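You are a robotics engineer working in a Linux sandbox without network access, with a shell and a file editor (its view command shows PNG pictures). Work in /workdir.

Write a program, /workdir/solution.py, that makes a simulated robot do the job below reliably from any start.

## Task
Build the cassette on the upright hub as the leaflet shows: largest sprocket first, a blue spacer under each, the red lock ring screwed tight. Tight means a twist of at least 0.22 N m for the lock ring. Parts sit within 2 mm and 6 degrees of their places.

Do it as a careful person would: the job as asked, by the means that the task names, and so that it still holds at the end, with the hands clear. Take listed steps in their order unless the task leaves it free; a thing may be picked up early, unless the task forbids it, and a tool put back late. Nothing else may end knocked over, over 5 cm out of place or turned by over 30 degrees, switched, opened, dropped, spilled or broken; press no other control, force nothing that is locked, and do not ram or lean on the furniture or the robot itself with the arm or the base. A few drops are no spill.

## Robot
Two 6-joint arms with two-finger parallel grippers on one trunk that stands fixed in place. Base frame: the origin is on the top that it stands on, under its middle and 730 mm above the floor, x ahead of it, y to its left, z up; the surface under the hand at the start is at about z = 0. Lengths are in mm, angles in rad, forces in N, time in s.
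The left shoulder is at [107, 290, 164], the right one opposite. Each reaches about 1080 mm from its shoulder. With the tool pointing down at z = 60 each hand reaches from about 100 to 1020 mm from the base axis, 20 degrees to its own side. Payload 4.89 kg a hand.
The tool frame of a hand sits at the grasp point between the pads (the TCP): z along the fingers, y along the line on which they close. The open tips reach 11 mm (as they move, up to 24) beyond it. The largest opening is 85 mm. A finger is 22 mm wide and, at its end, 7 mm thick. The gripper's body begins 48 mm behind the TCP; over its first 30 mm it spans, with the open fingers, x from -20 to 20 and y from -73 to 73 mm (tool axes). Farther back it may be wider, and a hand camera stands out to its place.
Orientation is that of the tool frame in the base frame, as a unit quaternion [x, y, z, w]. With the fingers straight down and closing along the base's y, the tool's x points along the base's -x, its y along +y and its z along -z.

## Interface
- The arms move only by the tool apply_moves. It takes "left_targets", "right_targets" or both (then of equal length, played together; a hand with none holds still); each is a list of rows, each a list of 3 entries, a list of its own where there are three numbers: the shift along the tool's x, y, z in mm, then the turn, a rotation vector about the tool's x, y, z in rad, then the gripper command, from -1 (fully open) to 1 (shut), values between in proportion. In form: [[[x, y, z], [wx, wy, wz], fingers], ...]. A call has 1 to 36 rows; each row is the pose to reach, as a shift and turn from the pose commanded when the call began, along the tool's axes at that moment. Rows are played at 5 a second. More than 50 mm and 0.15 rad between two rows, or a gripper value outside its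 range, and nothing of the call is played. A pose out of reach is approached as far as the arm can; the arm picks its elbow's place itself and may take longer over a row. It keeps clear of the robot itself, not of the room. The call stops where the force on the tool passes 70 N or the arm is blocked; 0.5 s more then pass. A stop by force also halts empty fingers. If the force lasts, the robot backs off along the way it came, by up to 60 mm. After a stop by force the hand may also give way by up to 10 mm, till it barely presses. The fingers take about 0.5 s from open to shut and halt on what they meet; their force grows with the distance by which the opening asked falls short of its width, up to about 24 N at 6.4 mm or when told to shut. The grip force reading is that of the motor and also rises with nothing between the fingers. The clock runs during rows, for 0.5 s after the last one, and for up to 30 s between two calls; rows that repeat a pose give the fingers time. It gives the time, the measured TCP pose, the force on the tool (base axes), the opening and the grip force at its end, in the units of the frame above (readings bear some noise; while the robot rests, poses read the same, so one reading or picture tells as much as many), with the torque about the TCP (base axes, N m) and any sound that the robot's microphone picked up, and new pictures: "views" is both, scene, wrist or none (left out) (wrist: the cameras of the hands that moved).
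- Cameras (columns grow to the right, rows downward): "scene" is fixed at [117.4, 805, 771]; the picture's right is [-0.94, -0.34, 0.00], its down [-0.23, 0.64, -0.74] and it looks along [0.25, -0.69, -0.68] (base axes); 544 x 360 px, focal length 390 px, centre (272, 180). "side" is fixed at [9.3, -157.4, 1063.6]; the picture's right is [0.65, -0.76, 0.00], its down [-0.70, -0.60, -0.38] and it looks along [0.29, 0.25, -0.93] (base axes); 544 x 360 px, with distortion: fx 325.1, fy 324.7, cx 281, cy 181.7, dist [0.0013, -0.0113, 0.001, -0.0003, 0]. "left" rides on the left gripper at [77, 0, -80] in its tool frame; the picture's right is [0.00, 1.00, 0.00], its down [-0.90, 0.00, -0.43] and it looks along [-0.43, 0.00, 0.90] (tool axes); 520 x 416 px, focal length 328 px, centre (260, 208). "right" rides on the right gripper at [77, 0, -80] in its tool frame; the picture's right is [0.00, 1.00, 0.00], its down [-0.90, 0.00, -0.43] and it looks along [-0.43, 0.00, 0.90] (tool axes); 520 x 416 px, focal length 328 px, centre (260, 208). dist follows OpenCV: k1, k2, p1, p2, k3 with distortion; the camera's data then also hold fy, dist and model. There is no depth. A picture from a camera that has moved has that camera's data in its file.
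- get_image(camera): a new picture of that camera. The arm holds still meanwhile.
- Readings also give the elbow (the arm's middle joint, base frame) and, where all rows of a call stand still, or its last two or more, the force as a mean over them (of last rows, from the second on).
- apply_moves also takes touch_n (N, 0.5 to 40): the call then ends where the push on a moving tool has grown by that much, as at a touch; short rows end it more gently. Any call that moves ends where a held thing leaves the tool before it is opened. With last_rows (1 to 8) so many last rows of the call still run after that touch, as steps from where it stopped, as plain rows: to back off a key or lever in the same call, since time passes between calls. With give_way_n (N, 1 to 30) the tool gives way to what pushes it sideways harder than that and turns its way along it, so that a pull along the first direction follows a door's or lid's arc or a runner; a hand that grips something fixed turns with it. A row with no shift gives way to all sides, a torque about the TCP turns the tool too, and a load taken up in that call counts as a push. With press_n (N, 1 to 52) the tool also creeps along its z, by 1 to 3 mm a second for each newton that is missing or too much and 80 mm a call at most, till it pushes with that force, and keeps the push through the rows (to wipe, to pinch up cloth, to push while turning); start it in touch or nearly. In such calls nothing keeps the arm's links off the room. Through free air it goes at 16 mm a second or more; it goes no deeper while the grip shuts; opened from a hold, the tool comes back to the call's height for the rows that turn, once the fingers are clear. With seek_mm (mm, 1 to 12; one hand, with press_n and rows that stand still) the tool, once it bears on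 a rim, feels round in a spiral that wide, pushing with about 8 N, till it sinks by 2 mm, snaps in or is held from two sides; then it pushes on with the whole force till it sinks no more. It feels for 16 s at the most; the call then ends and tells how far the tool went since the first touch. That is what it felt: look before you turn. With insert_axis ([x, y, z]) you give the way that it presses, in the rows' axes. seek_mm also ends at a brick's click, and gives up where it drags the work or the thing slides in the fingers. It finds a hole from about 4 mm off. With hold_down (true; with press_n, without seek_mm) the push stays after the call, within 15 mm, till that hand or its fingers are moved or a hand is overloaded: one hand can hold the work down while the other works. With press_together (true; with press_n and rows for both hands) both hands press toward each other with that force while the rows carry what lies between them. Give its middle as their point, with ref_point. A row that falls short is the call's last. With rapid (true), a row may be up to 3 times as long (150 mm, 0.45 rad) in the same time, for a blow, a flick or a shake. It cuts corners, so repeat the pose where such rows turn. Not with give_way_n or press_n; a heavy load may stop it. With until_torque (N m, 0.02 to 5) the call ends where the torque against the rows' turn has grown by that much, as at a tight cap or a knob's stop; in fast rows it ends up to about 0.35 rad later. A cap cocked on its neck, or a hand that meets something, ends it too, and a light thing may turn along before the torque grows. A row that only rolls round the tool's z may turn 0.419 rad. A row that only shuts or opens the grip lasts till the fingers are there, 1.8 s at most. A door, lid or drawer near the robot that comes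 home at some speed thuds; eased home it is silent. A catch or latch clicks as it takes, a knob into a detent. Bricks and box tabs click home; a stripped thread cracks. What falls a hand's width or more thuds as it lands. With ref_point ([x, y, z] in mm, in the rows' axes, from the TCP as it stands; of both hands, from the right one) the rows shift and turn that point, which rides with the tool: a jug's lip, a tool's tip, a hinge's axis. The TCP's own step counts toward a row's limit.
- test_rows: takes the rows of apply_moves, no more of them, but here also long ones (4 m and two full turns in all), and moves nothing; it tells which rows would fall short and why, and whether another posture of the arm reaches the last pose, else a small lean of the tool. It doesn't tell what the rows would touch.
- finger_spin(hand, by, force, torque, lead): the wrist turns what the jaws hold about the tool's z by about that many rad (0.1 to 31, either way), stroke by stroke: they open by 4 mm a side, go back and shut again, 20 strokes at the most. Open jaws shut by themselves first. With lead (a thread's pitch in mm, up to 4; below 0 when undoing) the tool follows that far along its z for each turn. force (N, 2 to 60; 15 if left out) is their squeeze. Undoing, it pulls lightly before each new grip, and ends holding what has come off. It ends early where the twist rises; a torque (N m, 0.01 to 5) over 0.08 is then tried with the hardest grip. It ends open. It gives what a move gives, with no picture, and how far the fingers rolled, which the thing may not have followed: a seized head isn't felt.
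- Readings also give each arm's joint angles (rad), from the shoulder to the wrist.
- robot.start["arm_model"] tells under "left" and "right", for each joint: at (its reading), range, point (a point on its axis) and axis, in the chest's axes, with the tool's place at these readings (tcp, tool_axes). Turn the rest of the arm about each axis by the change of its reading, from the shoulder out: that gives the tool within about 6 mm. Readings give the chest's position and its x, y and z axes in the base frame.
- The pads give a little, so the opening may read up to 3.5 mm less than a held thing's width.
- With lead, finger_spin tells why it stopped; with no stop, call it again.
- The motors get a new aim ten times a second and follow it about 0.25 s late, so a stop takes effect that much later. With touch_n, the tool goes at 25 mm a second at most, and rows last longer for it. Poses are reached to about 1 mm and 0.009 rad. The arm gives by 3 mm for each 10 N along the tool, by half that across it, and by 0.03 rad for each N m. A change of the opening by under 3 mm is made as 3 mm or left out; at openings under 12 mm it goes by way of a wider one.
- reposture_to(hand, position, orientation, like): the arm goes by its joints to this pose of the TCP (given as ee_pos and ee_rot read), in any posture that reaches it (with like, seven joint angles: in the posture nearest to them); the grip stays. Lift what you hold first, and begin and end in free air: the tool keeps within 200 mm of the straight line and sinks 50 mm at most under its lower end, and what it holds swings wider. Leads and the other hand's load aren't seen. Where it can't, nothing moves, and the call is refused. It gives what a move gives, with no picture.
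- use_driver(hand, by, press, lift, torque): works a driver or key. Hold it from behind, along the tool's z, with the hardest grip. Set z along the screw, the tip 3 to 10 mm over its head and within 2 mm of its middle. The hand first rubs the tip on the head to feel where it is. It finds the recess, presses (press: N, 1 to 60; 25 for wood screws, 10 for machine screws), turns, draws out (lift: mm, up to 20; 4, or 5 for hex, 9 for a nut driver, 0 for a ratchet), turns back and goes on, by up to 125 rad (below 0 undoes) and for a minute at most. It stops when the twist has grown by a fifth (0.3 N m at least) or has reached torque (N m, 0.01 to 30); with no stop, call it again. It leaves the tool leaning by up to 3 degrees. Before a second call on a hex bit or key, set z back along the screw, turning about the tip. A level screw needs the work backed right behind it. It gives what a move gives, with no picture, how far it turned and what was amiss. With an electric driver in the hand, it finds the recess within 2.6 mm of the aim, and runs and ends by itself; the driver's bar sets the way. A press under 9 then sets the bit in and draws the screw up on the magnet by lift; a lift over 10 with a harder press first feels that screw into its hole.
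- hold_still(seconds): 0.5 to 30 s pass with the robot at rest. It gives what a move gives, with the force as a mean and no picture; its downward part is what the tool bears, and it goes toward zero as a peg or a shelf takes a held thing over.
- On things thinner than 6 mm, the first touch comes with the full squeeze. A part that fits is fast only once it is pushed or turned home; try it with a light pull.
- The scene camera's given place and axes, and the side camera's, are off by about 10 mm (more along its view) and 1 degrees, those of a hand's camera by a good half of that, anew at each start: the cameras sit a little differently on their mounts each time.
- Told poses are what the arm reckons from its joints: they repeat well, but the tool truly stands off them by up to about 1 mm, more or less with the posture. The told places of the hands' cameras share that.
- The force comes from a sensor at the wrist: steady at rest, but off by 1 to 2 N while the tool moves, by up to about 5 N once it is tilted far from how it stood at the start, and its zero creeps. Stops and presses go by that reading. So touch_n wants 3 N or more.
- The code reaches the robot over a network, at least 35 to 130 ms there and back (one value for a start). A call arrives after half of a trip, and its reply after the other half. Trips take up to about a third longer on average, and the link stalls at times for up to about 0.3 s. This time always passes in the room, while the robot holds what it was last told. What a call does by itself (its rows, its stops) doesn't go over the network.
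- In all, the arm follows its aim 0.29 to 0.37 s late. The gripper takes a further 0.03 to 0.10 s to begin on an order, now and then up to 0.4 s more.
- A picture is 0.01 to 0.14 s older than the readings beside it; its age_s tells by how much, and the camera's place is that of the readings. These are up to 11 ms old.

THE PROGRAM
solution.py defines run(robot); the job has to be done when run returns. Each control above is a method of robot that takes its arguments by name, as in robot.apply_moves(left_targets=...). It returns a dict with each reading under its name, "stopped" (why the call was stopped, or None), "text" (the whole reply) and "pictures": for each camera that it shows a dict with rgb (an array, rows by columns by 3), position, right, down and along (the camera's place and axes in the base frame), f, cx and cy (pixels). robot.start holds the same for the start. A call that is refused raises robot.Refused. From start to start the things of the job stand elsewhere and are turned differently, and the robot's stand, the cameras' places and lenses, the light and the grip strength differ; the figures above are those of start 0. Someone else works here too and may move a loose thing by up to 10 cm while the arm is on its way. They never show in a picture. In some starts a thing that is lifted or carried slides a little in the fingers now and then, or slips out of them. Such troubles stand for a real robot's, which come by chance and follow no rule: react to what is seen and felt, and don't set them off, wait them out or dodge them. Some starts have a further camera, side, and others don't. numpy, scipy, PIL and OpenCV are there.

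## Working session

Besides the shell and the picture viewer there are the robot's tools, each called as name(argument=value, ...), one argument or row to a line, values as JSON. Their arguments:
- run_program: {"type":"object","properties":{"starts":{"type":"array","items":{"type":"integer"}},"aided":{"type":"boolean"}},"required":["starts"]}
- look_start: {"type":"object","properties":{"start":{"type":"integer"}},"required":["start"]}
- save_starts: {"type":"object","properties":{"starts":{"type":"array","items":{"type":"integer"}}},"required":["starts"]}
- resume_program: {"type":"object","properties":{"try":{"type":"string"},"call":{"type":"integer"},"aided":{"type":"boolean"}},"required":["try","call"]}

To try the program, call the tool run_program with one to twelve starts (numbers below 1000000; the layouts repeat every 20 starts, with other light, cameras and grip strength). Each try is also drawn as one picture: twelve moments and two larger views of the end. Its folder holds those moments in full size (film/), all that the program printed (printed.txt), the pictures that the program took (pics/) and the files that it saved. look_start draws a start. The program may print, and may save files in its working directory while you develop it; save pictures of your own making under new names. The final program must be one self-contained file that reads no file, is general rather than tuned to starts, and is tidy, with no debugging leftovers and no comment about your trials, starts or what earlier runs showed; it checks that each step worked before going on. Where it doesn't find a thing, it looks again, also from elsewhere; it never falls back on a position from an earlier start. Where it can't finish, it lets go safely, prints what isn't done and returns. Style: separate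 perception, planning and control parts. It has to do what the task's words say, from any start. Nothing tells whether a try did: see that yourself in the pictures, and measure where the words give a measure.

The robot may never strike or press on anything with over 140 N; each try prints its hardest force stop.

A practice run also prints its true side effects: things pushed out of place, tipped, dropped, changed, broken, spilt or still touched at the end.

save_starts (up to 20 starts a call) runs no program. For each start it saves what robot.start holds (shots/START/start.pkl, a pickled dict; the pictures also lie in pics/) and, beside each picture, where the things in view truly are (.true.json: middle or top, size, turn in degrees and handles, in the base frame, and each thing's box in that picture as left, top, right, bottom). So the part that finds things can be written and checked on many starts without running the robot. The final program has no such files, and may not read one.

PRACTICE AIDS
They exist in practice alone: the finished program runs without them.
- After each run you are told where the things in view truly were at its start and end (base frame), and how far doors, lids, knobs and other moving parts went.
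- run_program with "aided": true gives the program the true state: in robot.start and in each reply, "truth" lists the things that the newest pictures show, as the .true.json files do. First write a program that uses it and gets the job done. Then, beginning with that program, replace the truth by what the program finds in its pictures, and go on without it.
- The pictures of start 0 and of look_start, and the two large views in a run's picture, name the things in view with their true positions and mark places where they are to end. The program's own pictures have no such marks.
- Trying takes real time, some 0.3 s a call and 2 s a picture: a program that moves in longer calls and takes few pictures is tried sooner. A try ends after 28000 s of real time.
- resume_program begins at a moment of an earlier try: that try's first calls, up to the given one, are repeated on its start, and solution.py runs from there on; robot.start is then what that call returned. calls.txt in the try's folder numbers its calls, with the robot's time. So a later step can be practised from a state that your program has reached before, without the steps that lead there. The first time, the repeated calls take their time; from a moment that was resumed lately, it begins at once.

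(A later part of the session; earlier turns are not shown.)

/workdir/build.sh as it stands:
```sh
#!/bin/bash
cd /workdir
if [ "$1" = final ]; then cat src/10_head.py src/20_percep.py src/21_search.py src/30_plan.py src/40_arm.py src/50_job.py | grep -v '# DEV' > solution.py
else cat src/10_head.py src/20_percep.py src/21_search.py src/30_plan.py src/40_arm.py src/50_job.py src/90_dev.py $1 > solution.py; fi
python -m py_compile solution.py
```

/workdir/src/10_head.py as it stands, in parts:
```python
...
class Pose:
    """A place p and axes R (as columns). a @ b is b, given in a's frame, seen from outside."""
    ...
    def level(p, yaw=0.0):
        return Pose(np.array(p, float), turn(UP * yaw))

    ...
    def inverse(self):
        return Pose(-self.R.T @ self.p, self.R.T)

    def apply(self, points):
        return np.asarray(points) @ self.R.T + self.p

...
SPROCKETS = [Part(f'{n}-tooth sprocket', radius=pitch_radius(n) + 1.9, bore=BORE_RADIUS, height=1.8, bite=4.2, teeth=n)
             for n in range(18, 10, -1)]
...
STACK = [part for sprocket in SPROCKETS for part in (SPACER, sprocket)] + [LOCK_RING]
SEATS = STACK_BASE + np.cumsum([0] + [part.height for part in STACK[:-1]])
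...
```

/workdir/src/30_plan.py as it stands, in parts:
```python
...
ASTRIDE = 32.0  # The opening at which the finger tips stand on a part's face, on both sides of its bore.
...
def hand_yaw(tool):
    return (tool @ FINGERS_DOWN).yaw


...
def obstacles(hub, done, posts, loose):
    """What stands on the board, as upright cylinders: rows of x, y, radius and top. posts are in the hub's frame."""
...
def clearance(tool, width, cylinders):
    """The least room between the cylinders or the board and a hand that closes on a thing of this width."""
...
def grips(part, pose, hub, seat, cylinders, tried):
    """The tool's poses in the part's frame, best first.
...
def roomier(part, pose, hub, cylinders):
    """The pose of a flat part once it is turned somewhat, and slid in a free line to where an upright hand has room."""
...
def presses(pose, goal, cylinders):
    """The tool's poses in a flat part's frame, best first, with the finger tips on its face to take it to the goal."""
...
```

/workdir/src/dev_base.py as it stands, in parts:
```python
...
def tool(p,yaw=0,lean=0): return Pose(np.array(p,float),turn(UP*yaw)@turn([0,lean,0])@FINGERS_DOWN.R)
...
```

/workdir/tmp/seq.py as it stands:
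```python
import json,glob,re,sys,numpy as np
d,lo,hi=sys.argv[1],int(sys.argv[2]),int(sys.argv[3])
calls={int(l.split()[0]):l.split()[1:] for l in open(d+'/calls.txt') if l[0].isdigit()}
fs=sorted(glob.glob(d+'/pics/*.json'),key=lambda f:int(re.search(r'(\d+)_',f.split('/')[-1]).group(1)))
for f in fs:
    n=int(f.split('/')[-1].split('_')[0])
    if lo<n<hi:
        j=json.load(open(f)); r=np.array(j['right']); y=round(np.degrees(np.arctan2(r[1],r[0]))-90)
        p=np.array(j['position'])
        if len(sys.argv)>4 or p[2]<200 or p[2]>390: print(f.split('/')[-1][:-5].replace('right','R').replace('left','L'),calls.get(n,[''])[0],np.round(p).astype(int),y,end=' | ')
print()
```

```bash
cd /workdir && cat src/40_arm.py src/90_dev.py src/dev17.py src/dev18.py tmp/replay.py tmp/t1.py tmp/brief.sh
```

```text
# ======================================================================================
# Control
# ======================================================================================


class Arm:
    """One arm. It keeps track of the commanded pose (aim), since rows are given relative to that."""

    def __init__(self, robot, side):
        self.robot, self.side = robot, side
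        self.reading = robot.start
        self.mount, self.offsets = IDENTITY, []
        self.rim_height = BOARD_TOP + HUB_HEIGHT
        self.aim = self.pose
        self.asked = self.opening  # The fingers go to this opening during the next move.

    def _read(self, name):
        return self.reading[f'{self.side}_{name}']

    @property
    def pose(self):
        return Pose(np.array(self._read('ee_pos'), float), Rotation.from_quat(self._read('ee_rot')).as_matrix())

    @property
    def opening(self):
        return float(self._read('grip_width'))

    @property
    def force(self):
        return np.array(self._read('force'), float)

    @property
    def twist(self):
        return float(self._read('wrist_torque')[2])

    def holds(self, part):
        return self.asked < part.width - 3 and -1.2 < self.opening - part.width < 2.5

    def look(self):
        """A new view. Its told place is off the arm's readings by one amount along the tool and one in the room."""
        picture = self.robot.get_image(camera=self.side)['pictures'][self.side]
        tool = View(picture, self.opening).tool
        self.offsets.append((np.c_[tool.R, np.eye(3)], tool.p - self.pose.p))
        terms, offsets = map(np.concatenate, zip(*self.offsets))
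        amounts = np.linalg.solve(terms.T @ terms + 0.002 * np.eye(6), terms.T @ offsets)
        view = View(picture, self.opening, self.mount, terms[-3:] @ amounts)
        keep(view)  # DEV
        return view

    def _rows(self, poses):
        steps = [self.aim.step_to(pose) for pose in poses]
        fingers = float(np.clip(1 - 2 * self.asked / FULL_OPENING, -1, 1))
        return {f'{self.side}_targets': [[step[:3].tolist(), step[3:].tolist(), fingers] for step in steps]}

    def can_reach(self, *stations):
        return 'fall short' not in self.robot.test_rows(**self._rows(by_the_front(self.aim, stations)))['text']

    def follow(self, poses, **options):
        """Play the poses as rows. Returns whether the last one was reached."""
        poses = line(self.aim, *poses, stride=45)
        for first in range(0, len(poses), 36):
            batch = poses[first:first + 36]
            self.reading = self.robot.apply_moves(**self._rows(batch), views='none', **options)
            self.aim = batch[-1]
            miss = self.aim.step_to(self.pose)
            if self.reading['stopped'] or np.linalg.norm(miss[:3]) > 12 or np.linalg.norm(miss[3:]) > 0.05:
                trace('stop', self.side, ps(self.pose @ FINGERS_DOWN), self.force, self.reading['stopped'])  # DEV
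                self.aim = self.pose
                return False
            if np.linalg.norm(miss[:3]) > 2 + np.linalg.norm(self.force) / STIFFNESS:
                self.aim = self.pose.shifted(-self.force / [SIDE_STIFFNESS, SIDE_STIFFNESS, STIFFNESS])
        return True

    def try_move(self, *stations, stride=35.0, **options):
        return self.follow(line(self.aim, *by_the_front(self.aim, stations), stride=stride), **options)

    def move(self, *stations, **options):
        if not self.try_move(*stations, **options):
            raise Trouble(f"the {self.side} hand did not get through ({self.reading['stopped'] or 'out of reach'})")

    def go_if_possible(self, pose):
        """Move to the pose if it is within reach, and return whether it is."""
        reachable = self.can_reach(pose)
        if reachable:
            self.move(pose)
        return reachable

    def set_opening(self, opening):
        self.asked = opening
        self.follow([self.aim] * 2)

    def spin(self, part, **options):
        """Turn the part stroke by stroke, then rise a little and unwind the wrist. Returns the reply's text."""
        wrist = self._read('joint angles')[-1]
        self.reading = self.robot.finger_spin(hand=self.side, **options)
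        text, wound = self.reading['text'], self._read('joint angles')[-1] - wrist
        self.aim = self.pose
        self.asked = 0 if self.opening < part.width + 2.5 else part.width + 14
        lifted = self.aim.shifted(UP * 8)
        self.move(lifted, stride=4, touch_n=8)
        self.follow([lifted.nudged([0, 0, 0, 0, 0, wound * k / 3]) for k in (1, 2, 3)])
        return text


# ---- dev
import pickle
np.set_printoptions(suppress=True,linewidth=200)
_S=dict(n=0,job=None)
def ps(P): return f'{np.round(P.p,1).tolist()} y{np.degrees(P.yaw):.1f} t{np.round(np.degrees(P.R[:2,2]),1).tolist()}'
def setup(job): _S['job']=job
def trace(*a):
    j=_S['job']; t=max(x.reading['clock'] for x in j.arms.values()) if j else 0
    open('trace.txt','a').write(' '.join([f'[{t:.0f} #{j.done if j else 0} v{_S["n"]}]']+[str(x) for x in a])+'\n')
def keep(view):
    _S['n']+=1; j=_S['job']
    extra=dict(side=j.arm.side,clock=max(x.reading['clock'] for x in j.arms.values()),loose=[(STACK.index(k),q.__dict__) for k,q in j.loose],done=j.done,seat=j.seat,hub=j.hub and j.hub.__dict__,held=j.held and j.held.__dict__) if j else None
    pickle.dump(dict(pic=dict(rgb=view.rgb,position=view.told.p,right=view.told.R[:,0],down=view.told.R[:,1],along=view.told.R[:,2],f=view.focal,cx=view.centre[0],cy=view.centre[1]),opening=view.opening,mount=(view.told.inverse()@view.camera).__dict__,extra=extra),open(f'v_{_S["n"]}.pkl','wb'))
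def finish(job):
    pickle.dump(dict(hub=job.hub.__dict__,posts=job.posts,held=job.held and job.held.__dict__,seat=job.seat,done=job.done,arms={s:dict(mount=a.mount.__dict__,aim=a.aim.__dict__,offsets=a.offsets,asked=a.asked,rim=a.rim_height) for s,a in job.arms.items()}),open('state.pkl','wb'))
def truth(job,part):
    names={11:'eleven',12:'twelve',13:'thirteen',14:'fourteen',15:'fifteen',16:'sixteen',17:'seventeen',18:'eighteen'}
    r=job.arm.robot.get_image(camera='right'); v=View(r['pictures']['right'],job.arm.opening,job.arm.mount); keep(v)
    return [(t['centre'],t['yaw'],t['tilt']) for t in (r.get('truth') or []) if t['name'].startswith(names[part.teeth])]
def prep(robot):
    job=Job(robot); setup(job)
    teeth,place,yaw={573:(11,(315,-40),29),555:(14,(417,-145),-22),547:(18,(417,-40),-90)}[int(robot.start['right_ee_pos'][0])]
    part=SPROCKETS[18-teeth]
    for arm in job.arms.values():
        arm.asked=FULL_OPENING; arm.move(arm.aim.at_height(max(arm.aim.p[2], 330)), eye_at([370, SIDES[arm.side] * 330, 380]))
    job.locate_hub(); job.use(job.arms['right']); job.calibrate(); arm=job.arm
    job.done=STACK.index(part); job.loose=[(part,Pose.level([*place,25.8],np.radians(yaw)))]
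    job.fetch()
    tool=placing(part,job.held,Pose.level([225,95,13.8],0.3))@job.held.inverse()
    arm.move(overhead(tool,job.hub)); arm.try_move(tool.shifted(UP*30),tool,stride=8,touch_n=5); pose=Pose.level([225,95,13.8],(tool@job.held).yaw); job.let_go(); job.rise()
    finish(job); trace("PREPARED"); return job,part,pose
def measure(job,part,pose):
    arm=job.arm; arm.asked=FULL_OPENING
    arm.move(arm.aim.at_height(110),hand_at([*pose.p[:2],110],hand_yaw(arm.aim))); v0=arm.look()
    p=see_nearby(v0,part,pose)
    return p and Pose.level([*p.p[:2],13.8],p.yaw)
def run(robot):
    job,part,pose=prep(robot); arm=job.arm
    def st(): return '(%.1f f%.0f z%.1f F%.1f)'%(arm.opening,arm.reading['right_finger_force'],arm.pose.p[2]-tip_reach(arm.opening),arm.force[2])
    for mode,yaw,steps in TRIALS:
        pose=measure(job,part,pose)
        if pose is None: print('lost'); return
        yaw=np.radians(yaw)
        if mode=='in':
            arm.asked=0; tool=hand_at([*pose.p[:2],11+tip_reach(5)],yaw); back=0
        else:
            w=part.radius-12.1; arm.asked=back=w+8
            tool=hand_at([*pose.p[:2],11+tip_reach(w)],yaw).nudged([0,12.1+w/2,0,0,0,0]); steps=[w-s for s in steps]
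        arm.move(tool.shifted(UP*30)); arm.try_move(tool.shifted(UP*8),tool,stride=3); log=[st()]
        for s in steps: arm.set_opening(s); log.append(st())
        ok=arm.try_move(tool.shifted(UP*4.5),tool.shifted(UP*20),stride=3); log.append(st())
        print(mode,round(np.degrees(yaw)),'rel',round(np.degrees(wrap(yaw-pose.yaw,np.pi))),np.round(steps,1),ok,truth(job,part),*log,flush=True)
        arm.try_move(tool.shifted(UP*2),stride=4); arm.set_opening(back); arm.try_move(tool.shifted(UP*30),stride=8)
TRIALS=[('in',0,[8,12,16,20]),('in',13,[13]),('in',26,[17]),('in',-13,[25]),('in',-26,[40]),('an',0,[0.3,3.6]),('an',13,[0.3,3.6]),('an',26,[2]),('an',-13,[7])]
def truth(job,part):
    names={11:'eleven',12:'twelve',13:'thirteen',14:'fourteen',15:'fifteen',16:'sixteen',17:'seventeen',18:'eighteen'}
    r=job.arm.robot.get_image(camera='right'); v=View(r['pictures']['right'],job.arm.opening,job.arm.mount); keep(v)
    return [(t['centre'],t['yaw'],t['tilt']) for t in (r.get('truth') or []) if t['name'].startswith(names[part.teeth])]
def prep(robot):
    job=Job(robot); setup(job)
    teeth,place,yaw={573:(11,(315,-40),29),555:(16,(417,-250),-56),547:(18,(417,-40),-90),553:(13,(213,-40),-5)}[int(robot.start['right_ee_pos'][0])]
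    part=SPROCKETS[18-teeth]
    for arm in job.arms.values():
        arm.asked=FULL_OPENING; arm.move(arm.aim.at_height(max(arm.aim.p[2], 330)), eye_at([370, SIDES[arm.side] * 330, 380]))
    job.locate_hub(); job.use(job.arms['right']); job.calibrate(); arm=job.arm
    job.done=STACK.index(part); job.loose=[(part,Pose.level([*place,25.8],np.radians(yaw)))]
    job.fetch()
    tool=placing(part,job.held,Pose.level([225,95,13.8],0.3))@job.held.inverse()
    arm.move(overhead(tool,job.hub)); arm.try_move(tool.shifted(UP*30),tool,stride=8,touch_n=5); pose=Pose.level([225,95,13.8],(tool@job.held).yaw); job.let_go(); job.rise()
    finish(job); trace("PREPARED"); return job,part,pose
def measure(job,part,pose):
    arm=job.arm; arm.asked=FULL_OPENING
    arm.move(arm.aim.at_height(110),hand_at([*pose.p[:2],110],hand_yaw(arm.aim))); v0=arm.look()
    p=see_nearby(v0,part,pose)
    return p and Pose.level([*p.p[:2],13.8],p.yaw)
def run(robot):
    job,part,pose=prep(robot); arm=job.arm; w=part.width
    def st(): return '(%.1f f%.0f z%.1f F%.1f)'%(arm.opening,arm.reading['right_finger_force'],arm.pose.p[2]-tip_reach(arm.opening),arm.force[2])
    out=open('sweep.txt','w'); wins=''
    def again(pose):
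        arm.asked=min(w+14,85); arm.move(arm.aim.at_height(70)); p=see_nearby(arm.look(),part,pose)
        return p and Pose.level([*p.p[:2],13.8],p.yaw)
    pose=measure(job,part,pose); base=round(wrap(-pose.yaw-0.6)/(np.pi/part.teeth))*np.pi/part.teeth
    for k in range(26):
        rel=base+np.radians(2.5*k); yaw=wrap(pose.yaw+rel,np.pi)
        tool=hand_at([*pose.p[:2],11+tip_reach(w)],yaw)
        arm.asked=w+6.5; arm.move(tool.shifted(UP*20)); arm.try_move(tool.shifted(UP*8),tool,stride=4,touch_n=5); log=[st()]
        arm.set_opening(w-0.3); log.append(st()); arm.set_opening(w-3.8); log.append(st()); good=arm.holds(part)
        if good:
            ok=arm.try_move(tool.shifted(UP*4.5),tool.shifted(UP*15),stride=5) and arm.try_move(tool.shifted(UP*100),tool.shifted(UP*10),stride=30); log.append(st())
            good='HELD' if ok and arm.holds(part) else 'slipped'
            arm.try_move(tool.shifted(UP*2),stride=4,touch_n=5)
        else: arm.try_move(arm.pose.shifted(UP*4))
        print(round(np.degrees(rel)+90,1),round(np.degrees(pose.yaw)),np.round(pose.p[:2]),good,*log,file=out,flush=True); wins+={'HELD':'H','slipped':'s',False:'.'}[good]
        arm.set_opening(min(w+10,85)); p=again(pose) or measure(job,part,pose)
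        if p is None: print('lost'); return
        pose=p
    print(part.name,wins)
    for shift in ([0,25,0],[-15,-20,0],[15,0,0]):
        shift=np.array(shift,float); pose=measure(job,part,pose); way=shift/np.linalg.norm(shift)
        tool=hand_at([*pose.p[:2],12+tip_reach(0)]); arm.asked=0
        arm.move(tool.shifted(UP*30)); arm.try_move(tool.shifted(UP*8),tool.shifted(UP*-2),stride=2,touch_n=4); a=st()
        ok=arm.try_move(arm.pose.shifted(shift+way*4),stride=4,touch_n=9); b=st(); arm.try_move(arm.aim.shifted(UP*20))
        p=measure(job,part,pose.shifted(shift)); print('tow',shift,ok,p and np.round(p.p-pose.p,1),a,b); pose=p or pose
trace=lambda *a:None
exec(open('tmp/off.py').read())
import json,re
from PIL import Image
def P(d,n,opening=85.3,mount=IDENTITY):
    f=glob.glob(f'{d}/pics/{n:03d}_*.json')[0]; j=json.load(open(f)); j['rgb']=np.array(Image.open(f[:-4]+'png').convert('RGB'))
    return View(j,opening,mount)
def numbers(d,side): return sorted(int(os.path.basename(f).split('_')[0]) for f in glob.glob(f'{d}/pics/*_{side}.json'))
def calib(d,side,hub):
    ns=[n for n in numbers(d,side) if n>0]; ns=ns[1:6] if side=='right' else ns[:5]
    return fit_mount([P(d,n) for n in ns],hub,0)
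exec(open('tmp/replay.py').read())
trace=lambda *a:print('   ',*a)
hub=Pose.level([335,95,133],-np.pi/2)
d='runs/045_start480015'; hub,m=calib(d,'left',hub)
vs=[P(d,n,mount=m) for n in (612,615,618)]
found=find_parts(vs,[LOCK_RING],hub); print([(k.name,ps(p)) for k,p in found]); pose=found[0][1]
for n in (596,621,697,772):
    v=P(d,n,mount=m); p=see_nearby(v,LOCK_RING,pose); print(n,ps(p)); u,q=see_side_up([v],p); print('  ',u,ps(q))
    r=see_lying([v],UPTURNED_RING if u else LOCK_RING,q); print('  ',r and ps(r))
d='runs/045_start610009'; hub,m=calib(d,'left',hub)
vs=[P(d,n,mount=m) for n in (618,622,625)]
found=find_parts(vs,[SPACER,SPROCKETS[-2],SPROCKETS[-1],LOCK_RING],hub); [print(k.name,ps(p)) for k,p in found]
#!/bin/bash
# brief.sh RUN : troubles and key lines of every start of a run
for d in runs/$1_*; do echo "== $d"; grep -E "TROUBLE|spin|felt|Error" $d/trace.txt | cut -c1-130; done
```

```bash
cd /workdir && cat src/20_percep.py src/21_search.py
```

```text
# ======================================================================================
# Perception
# ======================================================================================

# Mixes of the logarithms of red, green and blue. The tints don't change with light or shade.
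TINTS = {'light': (1 / 3, 1 / 3, 1 / 3), 'blue': (-1, 0, 1), 'green': (-1, 1, 0), 'red': (1, -1, 0)}
GRAZING = 0.22  # The sine of the lowest angle from which a flat thing's outline still tells its pose.


def logarithm(colours):
    return np.log(colours + 8)


class View:
    """One picture of a hand's camera. mount is how the camera sits off its told place."""

    def __init__(self, picture, opening, mount=IDENTITY, offset=0.0):
        axes = np.stack([picture['right'], picture['down'], picture['along']], 1)
        self.told = Pose(np.array(picture['position'], float) - offset, Rotation.from_matrix(axes).as_matrix())
        self.tool = self.told @ self.camera_in_tool().inverse()
        self.focal = float(picture['f'])
        self.centre = np.array([picture['cx'], picture['cy']], float)
        self.opening = opening
        self.rgb = np.asarray(picture['rgb'])
        self.smooth = gaussian_filter(self.rgb.astype(np.float32), (0.6, 0.6, 0))
        self.set_mount(mount)

    @staticmethod
    def camera_in_tool():
        s, c = np.sin(CAMERA_LEAN), np.cos(CAMERA_LEAN)
        return Pose(CAMERA_PLACE, np.array([[0, -c, -s], [1, 0, 0], [0, -s, c]]))

    def set_mount(self, mount):
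        self.camera = self.told @ mount
        self.hidden = np.zeros(self.rgb.shape[:2], np.uint8)
        self._hide_fingers()

    def project(self, points, camera=None):
        camera = camera or self.camera
        local = (np.asarray(points) - camera.p) @ camera.R
        return self.centre + self.focal * local[..., :2] / np.maximum(local[..., 2:], 1.0)

    def on_level(self, pixel, z):
        """The point at height z that shows at this pixel."""
        ray = self.camera.R @ np.r_[(np.asarray(pixel) - self.centre) / self.focal, 1.0]
        return self.camera.p + ray * (z - self.camera.p[2]) / ray[2]

    def along_sight(self, point, rise):
        """The point that shows at the same pixel as this one, and lies higher by rise."""
        return self.on_level(self.project(point), point[2] + rise)

    def sample(self, pixels):
        """Colours at these pixels; nan outside the picture and on the hand's own fingers."""
        where = [pixels[..., 1] - 0.5, pixels[..., 0] - 0.5]
        colours = np.stack([map_coordinates(self.smooth[..., k], where, order=1, cval=np.nan) for k in range(3)], -1)
        colours[map_coordinates(self.hidden, where, order=0) > 0] = np.nan
        return colours

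    def hide(self, corners):
        """Leave out of the picture what lies behind the convex body with these corners."""
        pixels = np.round(self.project(corners) - 0.5).astype(np.int32)
        cv2.fillConvexPoly(self.hidden, cv2.convexHull(pixels), 1)

    def _hide_fingers(self):
        half, tip = self.opening / 2, tip_reach(self.opening)
        boxes = [(12, half - 0.5, half + 9, tip - 42, tip + 1), (12, half + 4, half + 16, tip - 50, tip - 6),
                 (19, min(half, 25), 78, -60, tip - 36)]
        for wide, inner, outer, back, front in boxes:
            for side in (-1, 1):
                self.hide(self.tool.apply(list(product((-wide, wide), (side * inner, side * outer), (back, front)))))


@dataclass
class Contour:
    """Edge points of a thing in its own frame, with level normals that point out of the material.

    The tint falls by at least contrast along the normal (no tint: any change will do). A wall of the given depth
    hangs below the points; where it faces the camera, its lower edge is the outline.
    With far_only, the points whose wall faces the camera are left out.
    """
    points: np.ndarray
    normals: np.ndarray
    tint: str
    contrast: float
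    wall: float = 0.0
    rounding: float = 0.0
    far_only: bool = False

    def seen_from(self, eye):
        """The points of the outline that show from the eye, and their normals."""
        sight = eye - self.points
        slope = np.arctan2(np.sum(sight * self.normals, 1), sight[:, 2])
        facing = slope > 0
        drop = np.where(facing, self.wall - self.rounding, self.rounding) + self.rounding * np.sin(slope)
        points = self.points - np.outer(drop, UP) - self.normals * (self.rounding * (1 - np.cos(slope)))[:, None]
        keep = ~(facing & self.far_only) & (eye[2] > GRAZING * np.linalg.norm(eye))
        hole = -np.sum(self.points * self.normals, 1)
        keep &= (hole < 0) | (2 * hole * np.abs(np.tan(slope)) * eye[2] ** 2 >= self.wall * eye[:2] @ eye[:2])
        return points[keep], self.normals[keep]


def circle(radius, z, tint, contrast, inward=False, count=72, **options):
    out = heading(np.arange(count) * 2 * np.pi / count)
    return Contour(out * radius + UP * z, -out if inward else out, tint, contrast, **options)


def locate_edges(view, contour, pose, reach):
    """Look up to reach pixels across the contour for its edge.

    Returns the model points, where each was found, the normals in the picture, and whether
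    each could be seen and was found.
    """
    points, normals = contour.seen_from(pose.inverse().apply(view.camera.p))
    pixels = view.project(pose.apply(points))
    along = view.project(pose.apply(points + 0.1 * np.cross(UP, normals))) - pixels
    outward = view.project(pose.apply(points + 0.1 * normals)) - pixels
    across = along[:, ::-1] * [-1, 1] / (np.linalg.norm(along, axis=1, keepdims=True) + 1e-9)
    across *= np.where(np.sum(across * outward, 1) < 0, -1, 1)[:, None]
    offsets = np.arange(-reach - 2.25, reach + 2.26, 0.25)
    colours = view.sample(pixels[:, None] + across[:, None] * offsets[:, None])
    change, offsets = colours[:, :-8] - colours[:, 8:], offsets[4:-4]
    ratio = logarithm(colours[:, :-8]) - logarithm(colours[:, 8:])
    fall = ratio @ TINTS[contour.tint] if contour.tint else np.linalg.norm(ratio, axis=2)
    visible = ~np.isnan(fall[:, len(offsets) // 2])
    here = fall[:, 5:-5]
    peak = (here >= fall[:, 4:-6]) & (here > fall[:, 6:-4]) & (here > contour.contrast)
    merit = np.sqrt(np.where(peak, here, 0)) * np.exp(-0.5 * (offsets[5:-5] / reach) ** 2)
    row, best = np.arange(len(points))[:, None], merit.argmax(1)[:, None] + 5
    # Logarithms pull a blurred edge toward its dark side, so the plain colours give its place.
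    near = best + np.arange(-5, 6)
    steepness = np.nan_to_num(np.sum(change[row, near] * change[row, best], 2))
    weight = np.maximum(steepness - 0.7 * steepness.max(1, keepdims=True), 0) + 1e-9
    shift = np.sum(weight * offsets[near], 1) / weight.sum(1)
    return points, pixels + across * shift[:, None], across, visible, visible & peak.any(1)


@dataclass
class Fit:
    """A fitted pose, and for each view and contour how many points were in sight and on an edge."""
    pose: Pose
    visible: np.ndarray
    matched: np.ndarray

    def share(self, contours=slice(None), views=slice(None)):
        return float(np.sum(self.matched[views, contours]) / max(np.sum(self.visible[views, contours]), 20))


def edge_errors(view, pose, points, pixels, across):
    """How many pixels the points lie off their edges, and the slopes of that for a nudge of model or camera."""
    local = view.camera.inverse().apply(pose.apply(points))
    depth = np.maximum(local[:, 2:], 1.0)
    errors = np.sum((view.centre + view.focal * local[:, :2] / depth - pixels) * across, 1)
    slope = np.c_[across, -np.sum(across * local[:, :2] / depth, 1)] * view.focal / depth
    in_model = slope @ view.camera.R.T @ pose.R
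    return errors, np.c_[in_model, np.cross(points, in_model), -slope, -np.cross(local, slope)]


def fit_contours(views, contours, start, freedom, reaches=(5, 3, 2, 1.5), mount=None):
    """Move a model till its contours lie on the edges in the views.

    freedom is how far each of the six coordinates (along the model's axes) may be off the start.
    With a mount, the camera's mount is fitted too, from that one on.
    """
    freedom = np.r_[freedom, np.repeat([10.0, 0.03], 3) * (mount is not None)]
    step, pose = np.zeros(12), start
    for reach in reaches:
        edges = [(view, locate_edges(view, contour, pose, reach)) for view in views for contour in contours]
        found = [(view, [column[edge[4]] for column in edge[:3]]) for view, edge in edges]
        for _ in range(5):
            errors, slopes = map(np.concatenate, zip(*(edge_errors(view, pose, *edge) for view, edge in found)))
            slopes *= freedom
            weighted = slopes.T / (1 + (errors / max(0.5, reach / 3)) ** 2)
            step -= np.linalg.solve(weighted @ slopes + np.eye(12), weighted @ errors + step)
            pose = start.nudged((step * freedom)[:6])
            for view in views if mount is not None else ():
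                view.camera = view.told @ mount.nudged((step * freedom)[6:])
    counts = [(edge[3].sum(), np.sum(edge[4] & (np.abs(edge_errors(view, pose, *edge[:3])[0]) < 0.9)))
              for view, edge in edges]
    return Fit(pose, *np.reshape(counts, (len(views), len(contours), 2)).transpose(2, 0, 1))


def plate_contour(axis):
    """The two sides of the plate that face along its x (0) or y (1) axis."""
    spread = np.arange(4 - PLATE_HALF[1 - axis], PLATE_HALF[1 - axis] - 3, 4)
    normals = np.repeat(heading([axis * np.pi / 2, (axis + 2) * np.pi / 2]), len(spread), 0)
    points = normals * PLATE_HALF[axis] + np.cross(UP, normals) * np.tile(spread, 2)[:, None]
    return Contour(points + UP * (PLATE_THICKNESS - HUB_HEIGHT), normals, 'green', 0.1, far_only=True)


PLATE = [plate_contour(0), plate_contour(1)]
FLANGE = circle(FLANGE_RADIUS, FLANGE_LEVEL, 'light', 0.12)
AXLE = circle(AXLE_RADIUS, AXLE_LEVEL, 'light', 0.12, count=48)
TIP = circle(TIP_RADIUS, TIP_LEVEL, 'light', 0.12, count=48)
RIM = circle(RIM_RADIUS, 0, 'light', 0.12, inward=True)


def sprocket_contours(teeth):
    def outline(angle):
        phase = np.abs(wrap(angle * teeth / (2 * np.pi), 1))
        radii = pitch_radius(teeth) + np.interp(phase, np.linspace(0, 0.5, 11), TOOTH_OUTLINE)
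        return heading(angle) * radii[:, None]

    angles = (np.arange(teeth)[:, None] + [0, .17, .22, .27, .32, .5, .68, .73, .78, .83]).ravel() * 2 * np.pi / teeth
    normals = np.cross(outline(angles + 0.25 / teeth) - outline(angles - 0.25 / teeth), UP)
    rim = Contour(outline(angles), normals / np.linalg.norm(normals, axis=1, keepdims=True), None, 0.08, far_only=True)
    angles = (np.arange(SPLINES)[:, None] + [-.1, 0, .1, .35, .45, .55, .65]).ravel() * 2 * np.pi / SPLINES
    radii = np.where(np.abs(wrap(angles, 2 * np.pi / SPLINES)) < NOTCH_WIDTH / 2, NOTCH_RADIUS, BORE_RADIUS)
    return [rim, Contour(heading(angles) * radii[:, None], -heading(angles), None, 0.08, far_only=True)]


def ring_contours(part, radius, wall, rounding, level=0.0):
    return [circle(radius, level, part.tint, 0.15, wall=wall, rounding=rounding),
            circle(part.bore, 0, part.tint, 0.15, inward=True, wall=part.height, rounding=rounding)]


CONTOURS = {SPACER: ring_contours(SPACER, SPACER.radius, SPACER.height, 0.65),
            LOCK_RING: ring_contours(LOCK_RING, KNURL_RADIUS, KNURL_HEIGHT, 0.4),
            UPTURNED_RING: ring_contours(LOCK_RING, KNURL_RADIUS, KNURL_HEIGHT, 0.4, KNURL_HEIGHT - LOCK_RING.height),
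            **{part: sprocket_contours(part.teeth) for part in SPROCKETS}}


class Plan:
    """A picture, redrawn as a map of the level plane at height z."""

    def __init__(self, view, z, step):
        self.step = step
        self.places = view.on_level(view.centre, z) + self.grid(320)
        self.logs = logarithm(view.sample(view.project(self.places)))
        self.seen = ~np.isnan(self.logs[..., 0])

    def grid(self, half):
        line = np.arange(-(half // self.step), half // self.step + 1) * self.step
        return np.stack(np.meshgrid(line, line, [0.0], indexing='ij'), -1)[:, :, 0]

    def tint(self, name):
        return np.nan_to_num(self.logs @ TINTS[name])

    def mean(self, values, weights):
        """The weighted mean of the values around each place; nan where too little is in sight."""
        weights = weights[::-1, ::-1] / np.abs(weights).sum()
        cover = fftconvolve(self.seen.astype(float), np.abs(weights), 'same')
        return fftconvolve(1.0 * values, weights, 'same') / np.maximum(cover, 0.6) * np.where(cover > 0.6, 1, np.nan)

    def peaks(self, score, least, count):
        """Indices of the highest separate peaks."""
        score = np.nan_to_num(score, nan=-1)
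        found = np.argwhere((score == maximum_filter(score, int(30 / self.step))) & (score > least))
        return sorted(map(tuple, found), key=lambda index: -score[index])[:count]

    def pose(self, index, yaw=0.0):
        return Pose.level(self.places[index], yaw)


def ring_guesses(plan, part):
    """Scores and poses where a ring of the part's colour stands out from what lies around it."""
    distance = np.linalg.norm(plan.grid(part.radius + 9), axis=-1)
    tint = plan.tint(part.tint)
    score = (plan.mean(tint, 1.0 * ((distance > 0.7 * part.bore) & (distance < part.radius + 1)))
             - plan.mean(tint, 1.0 * ((distance > part.radius + 3) & (distance < part.radius + 9))))
    return [(score[index], [plan.pose(index)]) for index in plan.peaks(score, 0.12, 12 if part is SPACER else 3)]


def sprocket_guesses(plan, part):
    """Scores and poses where the picture ripples round a circle as the part's teeth do, lighter or darker."""
    around = plan.grid(part.radius + 2)
    band = 1.0 * (np.abs(np.linalg.norm(around, axis=-1) - pitch_radius(part.teeth) + 0.4) < 2.2)
    wave = band * np.exp(1j * part.teeth * np.arctan2(around[..., 1], around[..., 0]))
    guesses = []
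    for tint in map(plan.tint, ('blue', 'light')):
        level = plan.mean(tint, band)
        ripple = plan.mean(tint, wave) - level * plan.mean(plan.seen, wave)
        score = np.abs(ripple) / np.sqrt(np.abs(plan.mean(tint ** 2, band) - level ** 2) + 0.03 ** 2)
        guesses += [(score[index], [plan.pose(index, np.angle(sign * ripple[index]) / part.teeth) for sign in (-1, 1)])
                    for index in plan.peaks(score, 0.25, 2)]
    return guesses


def part_guesses(plan, part):
    return sprocket_guesses(plan, part) if part.teeth else ring_guesses(plan, part)


def tilted(poses, angles, count=8):
    """The poses, and each of them tipped by each of the angles in count directions."""
    return poses + [pose.nudged([0, 0, 0, *(angle * axis)]) for angle in angles for pose in poses
                    for axis in heading(np.arange(count) * 2 * np.pi / count)]


def tooth_turns(part, poses):
    """The poses; for a sprocket, also each of them turned by a third and by two thirds of a tooth."""
    return [pose @ Pose.level([0, 0, 0], angle) for pose in poses
            for angle in (np.arange(3) * 2 * np.pi / 3 / part.teeth if part.teeth else [0])]


def fit_part(views, part, guesses, shift, tilt, reaches=(4, 2.5, 1.5), sure=0.85):
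    """The best fit from any of the guesses. It stops at the first one that is sure."""
    best = None
    for guess in guesses:
        fit = fit_contours(views, CONTOURS[part], guess, [*shift, tilt, tilt, 0.1 if part.teeth else 0], reaches)
        if best is None or fit.share() > best.share():
            best = fit
        if best.share() > sure:
            break
    return best


def tooth_pattern(view, part, pose):
    """How alike, from 0 to 1, all of a sprocket's teeth differ in colour from the gaps beside them."""
    places = heading(np.arange(2 * part.teeth) * np.pi / part.teeth) * (pitch_radius(part.teeth) - 0.6)
    logs = logarithm(view.sample(view.project(pose.apply(places))))
    steps = logs[1::2] - (logs[::2] + np.roll(logs[::2], -1, 0)) / 2
    steps = steps[~np.isnan(steps[:, 0])]
    return np.linalg.norm(steps.mean(0)) / np.sqrt(np.sum(steps ** 2, 1).mean() + 1e-9) if len(steps) > 4 else 0


def confirm_part(views, view, part, guesses):
    """The fit of a part guessed in one view, if two or more of the views show it lying low."""
    for angles in ((), (0.25, 0.5) if part.teeth else (0.4, 0.8)):
        fits = sorted((fit_part([view], part, [guess], (5, 5, 10), 0.2) for guess in tilted(guesses, angles)),
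                      key=Fit.share, reverse=True)
        depths = [Pose(view.along_sight(fit.pose.p, z - fit.pose.p[2]), fit.pose.R)
                  for z in (26, 18, 10, 34, 2) for fit in fits[:4] if fit.share() > 0.5]
        fit = fit_part(views, part, depths, (5, 5, 5), 0.2)
        if fit and fit.share() > 0.58 and np.sum(fit.matched.sum(1) > 35) > 1 and -3 < fit.pose.p[2] < 50:
            if not part.teeth or sum(tooth_pattern(other, part, fit.pose) > 0.6 for other in views) > 1:
                return fit
    return None


def count_teeth(views, part, fit):
    """The kind and pose of a fitted part. A half hidden sprocket may fit better with one tooth more or less."""
    fits = {part: fit}
    for kind in SPROCKETS:
        if abs(kind.teeth - part.teeth) == 1 and fit.share() < 0.85:
            fits[kind] = fit_part(views, kind, tooth_turns(kind, [Pose.level(fit.pose.p), fit.pose]), (5, 5, 5), 0.2)
    best = max(fits, key=lambda kind: fits[kind].share() + 0.03 * (kind is part))
    return best, fits[best].pose


def hide_hub(view, hub):
    """Leave the hub and its cassette out of the picture, so that a part counts as hidden behind them, not as absent."""
    cassette = (SPROCKETS[-1].radius, STACK_TOP), (SPROCKETS[0].radius, SEATS[1]), (FLANGE_RADIUS, FLANGE_LEVEL)
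    barrel = (BARREL_RADIUS, FLANGE_LEVEL), (BARREL_RADIUS, LOWER_FLANGE_LEVEL)
    for circles in (cassette, barrel, [(FLANGE_RADIUS, LOWER_FLANGE_LEVEL)]):
        corners = [heading(np.arange(24) * np.pi / 12) * radius + UP * z for radius, z in circles]
        view.hide(hub.apply(np.vstack(corners)))


def find_parts(views, parts, hub):
    """The loose parts of these kinds, each as its kind and pose. Of two guesses at one place the better counts."""
    guesses, found, tried = [], [], []
    for view in views:
        hide_hub(view, hub)
        plan = Plan(view, POST_SEAT, 1.5)
        guesses += [(score, view, part, poses) for part in parts for score, poses in part_guesses(plan, part)]
    for _, view, part, poses in sorted(guesses, key=lambda guess: -guess[0]):
        taken = [pose for kind, pose in found if kind.tint == part.tint and apart(pose, poses[0]) < 20]
        if not taken and sum(apart(pose, poses[0]) < 20 for pose in tried) < 4:
            tried.append(poses[0])
            fit = confirm_part(views, view, part, poses)
            if fit and not any(kind.tint == part.tint and apart(fit.pose, other) < 10 for kind, other in found):
                found.append(count_teeth(views, part, fit))
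    return found


def ripple(view, pose, radius, z=0.0):
    """For each colour, the mean and the ninefold ripple (as a complex number) round a circle about the pose."""
    angles = np.arange(180) * 2 * np.pi / 180
    logs = logarithm(view.sample(view.project(pose.apply(heading(angles) * radius + UP * z))))
    seen = ~np.isnan(logs[:, 0])
    waves = np.outer(angles[seen], [0, 1, 2, 3, SPLINES])
    terms = np.linalg.lstsq(np.c_[np.cos(waves), np.sin(waves)], logs[seen], rcond=None)[0]
    return terms[0], terms[4] + 1j * terms[9]


def keyed(view, part, pose):
    """A sprocket's pose, turned by whole teeth till its x axis runs through a notch of the bore."""
    mixed, wave = ripple(view, pose, (BORE_RADIUS + NOTCH_RADIUS) / 2)
    metal, _ = ripple(view, pose, NOTCH_RADIUS + 0.7)
    phase = np.angle(wave @ (mixed - metal))
    gaps = np.arange(part.teeth) * 2 * np.pi / part.teeth
    return pose @ Pose.level([0, 0, 0], gaps[np.argmin(np.abs(wrap(SPLINES * gaps - phase)))])


def see_lying(views, part, pose):
    """The exact pose of a part that lies about at the given one. None if it isn't there."""
    guesses = [pose] + [Pose(views[0].along_sight(pose.p, rise), pose.R) for rise in (-7, 7)]
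    fit = fit_part(views, part, guesses + tilted([pose], (0.25,))[1:], (5, 5, 3), 0.1, (8, 5, 2.5, 1.5))
    if fit.share(views=-1) < 0.6:
        return None
    if fit.pose.tilt < 0.07:
        fit = fit_part(views, part, [Pose.level(fit.pose.p, fit.pose.yaw)], (2, 2, 2), 0, (2.5, 1.5))
    return keyed(views[-1], part, fit.pose) if part.teeth else fit.pose


def see_side_up(views, pose):
    """Whether the lock ring, which lies about at the given pose, is upturned, and its pose that way up.

    It takes two views: in a single one, the ring has the same outline when it is upturned and tilted the other way.
    """
    places = [views[0].along_sight(pose.p, rise) for rise in (0, -5, 5)]
    guesses = [Pose(place, axes) for place in places for axes in (pose.R, np.eye(3))] + tilted([pose], (0.3,))[1:]
    upright, upturned = (fit_part(views, part, guesses, (5, 5, 3), 0.1, (8, 5, 2.5, 1.5), sure=1)
                         for part in (LOCK_RING, UPTURNED_RING))
    trace('side up', round(upright.share(), 2), round(upturned.share(), 2))  # DEV
    return (True, upturned.pose) if upturned.share() > upright.share() else (False, upright.pose)


def see_nearby(view, part, pose):
    """The pose of a part that lay at the given one, and may have been pushed a little since. None if it is gone."""
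    found = see_lying([view], part, pose)
    if found is None:
        guesses = [guess for _, poses in part_guesses(Plan(view, pose.p[2], 1.0), part) for guess in poses
                   if apart(guess, pose) < 40]
        found = guesses and see_lying([view], part, fit_part([view], part, guesses, (5, 5, 3), 0.1).pose)
    return found or None


def see_held(view, part, held):
    """The part's pose in the tool frame, where it was last at held. None if it doesn't show."""
    slid = [held.shifted([x, 0, z]) for z in (0, 3, -3) for x in (0, 3, -3, 6, -6)]
    turned = [held.nudged([0, 0, 0, 0, 0, yaw]) for yaw in (0.1, -0.1) if part.teeth]
    tipped = [Pose(pose.p, turn([0, angle, 0]) @ pose.R) for angle in (0.15, -0.15, 0.35, -0.35) for pose in slid[:3]]
    fit = fit_part([view], part, [view.tool @ pose for pose in slid + turned + tipped], (3, 3, 0.3), 0.15, sure=0.78)
    return view.tool.inverse() @ fit.pose if fit.share() > 0.5 else None


def hides_spacer(view, pose):
    """Whether no blue shows where a sprocket at this pose has its metal. Teeth lower in the stack can mimic its own."""
    places = pose.apply(heading(np.arange(60) * np.pi / 30) * (NOTCH_RADIUS + 0.7))
    return np.mean(logarithm(view.sample(view.project(places))) @ TINTS['blue'] > 0.4) < 0.07


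def see_on_hub(view, part, hub, seat):
    """The part's pose if it hangs anywhere on the hub from its seat up, or lies askew on the top. Else None."""
    levels = [hub.shifted(UP * (z + part.height)) for z in np.arange(seat, 5, 2.5)]
    offsets = [0, *(5 * heading(np.arange(6) * np.pi / 3)), *(9 * heading(np.arange(12) * np.pi / 6))]
    askew = tooth_turns(part, [hub.shifted(UP * (part.height + 1) + offset) for offset in offsets])
    best = None
    for guesses, shift in ((levels[:1], 0.7), (tilted(levels, (0.12,), 4), 0.7), (tilted(askew, (0.3,), 4), 4)):
        fit = fit_part([view], part, guesses, (shift, shift, 3), 0.1)
        best = fit if best is None or fit.share() > best.share() + 0.03 else best
        trace('on hub', ps(hub.inverse() @ fit.pose), 'want', round(seat + part.height, 1), fit.visible, fit.matched)  # DEV
        if best.share() > (0.45 if part is SPACER else 0.75):
            break
    if part.teeth and not hides_spacer(view, best.pose):
        return None
    return best.pose if best.share() > (0.3 if part is SPACER else 0.52) else None


def see_under_ring(view, ring, hub):
    """The pose of the top sprocket, from its teeth that show round the lock ring. None if they don't."""
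    head = heading(np.arange(24) * np.pi / 12) * (LOCK_RING.radius + 0.5)
    view.hide(ring.apply(np.vstack([head, head - UP * KNURL_HEIGHT, head * 0.75 - UP * LOCK_RING.height])))
    fits = [fit_part([view], SPROCKETS[-1], [hub.nudged([x, y, STACK_TOP - 0.4, 0, 0, yaw])], (1, 1, 0.3), 0)
            for x, y, yaw in product((0, -2.5, 2.5), (0, -2.5, 2.5), (0, -0.12, 0.12, -0.24, 0.24))]
    fit = max(fits, key=lambda fit: fit.share() + 0.15 * (fit is fits[0]))
    trace('under', ps(hub.inverse() @ fit.pose), fit.visible, fit.matched)  # DEV
    return fit.pose if fit.share() > 0.5 else None


def find_hub(view):
    """The hub's pose, but for half a turn, from the outline of its green plate. None if it doesn't show."""
    plan = Plan(view, BOARD_TOP + PLATE_THICKNESS, 2.5)
    tint, guesses = plan.tint('green'), []
    for yaw in np.arange(0, np.pi, np.pi / 24):
        beyond = np.max(np.abs(plan.grid(105) @ turn(UP * yaw))[..., :2] - PLATE_HALF, -1)
        score = plan.mean(tint, 1.0 * (np.abs(beyond + 6) < 6)) - plan.mean(tint, 1.0 * (np.abs(beyond - 6) < 6))
        guesses += [(score[index], plan.pose(index, yaw)) for index in plan.peaks(score, 0.08, 1)]
    for _, guess in sorted(guesses, key=lambda item: -item[0])[:4]:
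        fit = fit_contours([view], PLATE, guess.at_height(BOARD_TOP + HUB_HEIGHT), [10, 10, 4, 0, 0, 0.2], (8, 5, 3, 2))
        if min(fit.share(0), fit.share(1)) > 0.5:
            return fit.pose
    return None


def see_hub(views, hub):
    """The exact pose of the hub, which stood at the given one. None if it doesn't stand there."""
    contours, freedom = [*PLATE, AXLE, TIP, RIM], [5, 5, 0, 0.01, 0.01, 0.1]
    starts = [hub, fit_contours(views, PLATE, hub, [8, 8, 0, 0, 0, 0.1], (12, 8, 5)).pose]
    fit = max((fit_contours(views, contours, start, freedom) for start in starts), key=Fit.share)
    trace('hub', ps(fit.pose), fit.visible.sum(0), fit.matched.sum(0))  # DEV
    if fit.share(slice(0, 2)) < 0.3 or np.sum(fit.matched[:, 2:4]) < 30:
        return None
    return Pose.level(fit.pose.p, fit.pose.yaw)


def fit_mount(views, hub, leeway):
    """The hub's pose and the camera's mount, from views of the bare hub, the first one from straight above.

    leeway is how far the hub's height may be off the given one.
    """
    def mount():
        return views[0].told.inverse() @ views[0].camera

    freedom = [10, 10, leeway, 0, 0, 0.2]
    fit = fit_contours(views, PLATE, hub, freedom, (20, 12, 8, 5, 3), mount())
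    fit = fit_contours(views, [*PLATE, FLANGE, AXLE, TIP, RIM], fit.pose, freedom, (4, 3, 2, 1.5, 1.5), mount())
    trace('mount', ps(fit.pose), round(fit.share(), 2), np.round(IDENTITY.step_to(mount()), 3))  # DEV
    if fit.share() < 0.4:
        return None
    gap_ahead = ripple(views[0], fit.pose, 16.8, -3)[1].mean().real > 0
    return Pose.level(fit.pose.p, fit.pose.yaw + np.pi * gap_ahead), mount()
```

```bash
cd /workdir && export OMP_NUM_THREADS=1 && ./build.sh && cat tmp/off.py | head -30 && cat > tmp/t4.py <<'E'
exec(open('tmp/replay.py').read())
import time
hub=Pose.level([335,95,132.8],-np.pi/2)
posts=[hub.inverse().apply([x,y,25.8]) for x,y in [(417,-40),(213,-145),(417,-250),(315,-145),(417,-145),(213,-40),(315,-250),(315,-40)]]
for teeth in (11,13,18):
  part=SPROCKETS[18-teeth]; done=STACK.index(part)
  loose=[(SPROCKETS[18-n],Pose.level([x,y,25.8])) for n,(x,y) in {17:(213,-145),16:(417,-250),15:(315,-145),14:(417,-145),13:(213,-40),12:(315,-250),11:(315,-40)}.items() if n<teeth]
  cyl=obstacles(hub,done,posts,loose)
  for place in [(292,-5,13.8),(255,95,13.8),(415,95,13.8),(335,40,25.8),(264,-92,13.8),(200,30,13.8)]:
    pose=Pose.level(place,0.3); t=time.time()
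    goal=roomier(part,pose,hub,cyl); hs=presses(pose,goal,cyl); tool=pose@hs[0]
    g=grips(part,goal,hub,SEATS[done],cyl,[])[0]; g0=grips(part,pose,hub,SEATS[done],cyl,[])[0]
    print(teeth,place,'->',np.round(goal.p[:2]),'press yaw',round(np.degrees(hand_yaw(tool))),'lean',round(np.pi-tool.tilt,2),'clear',round(clearance(tool,ASTRIDE,cyl),1),round(clearance(goal@hs[0],ASTRIDE,cyl),1),'| grip before lean',round(np.pi-(pose@g0).tilt,2),round(clearance(pose@g0,part.width,cyl),1),'after',round(np.pi-(goal@g).tilt,2),round(clearance(goal@g,part.width,cyl),1),round(time.time()-t,2))
E
python tmp/t4.py; python tmp/seq.py runs/045_start480015 590 640 all | head -40
```

```text
import sys,pickle,glob,os
sys.path.insert(0,'tmp')
from geo import gam,mont,crop
for f in sorted(glob.glob('src/[123]0_*.py'))+sorted(glob.glob('src/2[1-9]_*.py')): exec(compile(open(f).read(),f,'exec'))
def ps(P): return f'{np.round(P.p,2)} yaw {np.degrees(P.yaw):.2f} tilt {np.round(np.degrees(P.R[:2,2]),2)}'
np.set_printoptions(suppress=True,linewidth=200)
def V(run,n,offset=0.0):
    run=glob.glob(f'runs/{run:03d}_*')[0] if isinstance(run,int) else run
    d=pickle.load(open(f'{run}/v_{n}.pkl','rb'))
    v=View(d['pic'],d['opening'],Pose(**d['mount']),offset); v.extra=d.get('extra'); return v
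def overlay(v,items,u=260,w=260,h=110,s=3,g=.7):
    im=np.ascontiguousarray(gam(crop(v.rgb,u,w,h,s),g))
    for C,P in items:
        for c in C:
            pts,q,n,vis,fo=locate_edges(v,c,P,1.5); uv=v.project(P.apply(pts)); e=((uv-q)*n).sum(1)
            for (a,b),vi,f,ee in zip((uv-.5-[u-h,w-h])*s,vis,fo,e):
                if vi: cv2.circle(im,(int(a*16),int(b*16)),14,(0,255,0) if f and abs(ee)<.9 else (255,0,0),-1,cv2.LINE_AA,4)
    return im
11 (292, -5, 13.8) -> [240.  25.] press yaw 97 lean 0.0 clear 8.7 8.3 | grip before lean 0.0 6.4 after 0.0 5.6 0.4
11 (255, 95, 13.8) -> [231. 101.] press yaw -23 lean 0.0 clear 4.2 22.8 | grip before lean 0.0 1.8 after 0.0 18.1 0.42
11 (415, 95, 13.8) -> [440.  95.] press yaw -3 lean 0.55 clear 8.2 12.8 | grip before lean 0.0 2.1 after 0.0 1.7 0.41
11 (335, 40, 25.8) -> [374.   1.] press yaw 77 lean 0.0 clear -4.7 7.2 | grip before lean 0.22 -4.7 after 0.0 4.3 0.44
11 (264, -92, 13.8) -> [264. -92.] press yaw -23 lean 0.0 clear 15.2 20.4 | grip before lean 0.0 7.0 after 0.0 10.7 0.42
11 (200, 30, 13.8) -> [200.  30.] press yaw -23 lean 0.0 clear 18.2 19.5 | grip before lean 0.0 21.7 after 0.0 29.6 0.45
13 (292, -5, 13.8) -> [240.  25.] press yaw 97 lean 0.0 clear 2.3 8.3 | grip before lean 0.0 1.9 after 0.0 5.6 0.46
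13 (255, 95, 13.8) -> [231. 101.] press yaw -23 lean 0.0 clear 4.2 22.8 | grip before lean 0.0 2.0 after 0.0 15.1 0.49
13 (415, 95, 13.8) -> [440.  95.] press yaw -3 lean 0.55 clear 8.2 19.4 | grip before lean 0.0 3.6 after 0.0 13.8 0.49
13 (335, 40, 25.8) -> [374.   1.] press yaw 77 lean 0.0 clear -4.7 7.2 | grip before lean 0.0 -4.9 after 0.0 8.9 0.49
13 (264, -92, 13.8) -> [264. -92.] press yaw -23 lean 0.0 clear 13.7 20.4 | grip before lean 0.0 5.6 after 0.0 6.7 0.48
13 (200, 30, 13.8) -> [200.  30.] press yaw -23 lean 0.0 clear 18.2 19.5 | grip before lean 0.0 16.2 after 0.0 26.5 0.48
18 (292, -5, 13.8) -> [240.  25.] press yaw -63 lean 0.0 clear 1.8 8.0 | grip before lean 0.0 2.2 after 0.0 4.3 0.47
18 (255, 95, 13.8) -> [226. 103.] press yaw -23 lean 0.0 clear 7.4 36.5 | grip before lean 0.0 6.8 after 0.0 31.3 0.48
18 (415, 95, 13.8) -> [445.  95.] press yaw -143 lean 0.0 clear 3.8 5.3 | grip before lean 0.55 7.0 after 0.0 6.0 0.49
18 (335, 40, 25.8) -> [370.   5.] press yaw 97 lean 0.3 clear 1.8 3.6 | grip before lean 0.0 -2.4 after 0.0 5.1 0.48
18 (264, -92, 13.8) -> [266. -88.] press yaw -23 lean 0.0 clear 7.9 10.3 | grip before lean 0.0 1.9 after 0.0 3.5 0.48
18 (200, 30, 13.8) -> [204.  44.] press yaw -23 lean 0.0 clear 10.2 23.5 | grip before lean 0.0 9.5 after 0.0 3.8 0.48
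596_L 875.9 [389 534 302] 90 | 600_L 877.6 [384 395 102] 90 | 606_L 883.4 [334  94 401] 0 | 608_L 886.2 [258  95 258] 0 | 612_L 888.3 [347 231 381] 0 | 615_L 890.3 [376 372 381] 0 | 618_L 892.3 [346 501 381] 0 | 621_L 894.7 [388 534 302] -270 | 626_L 899.0 [382 394 101] -270 | 632_L 903.4 [335  95 401] 0 | 634_L 905.2 [259  95 259] 0 | 638_L 907.3 [356 206 381] 0 | 
```

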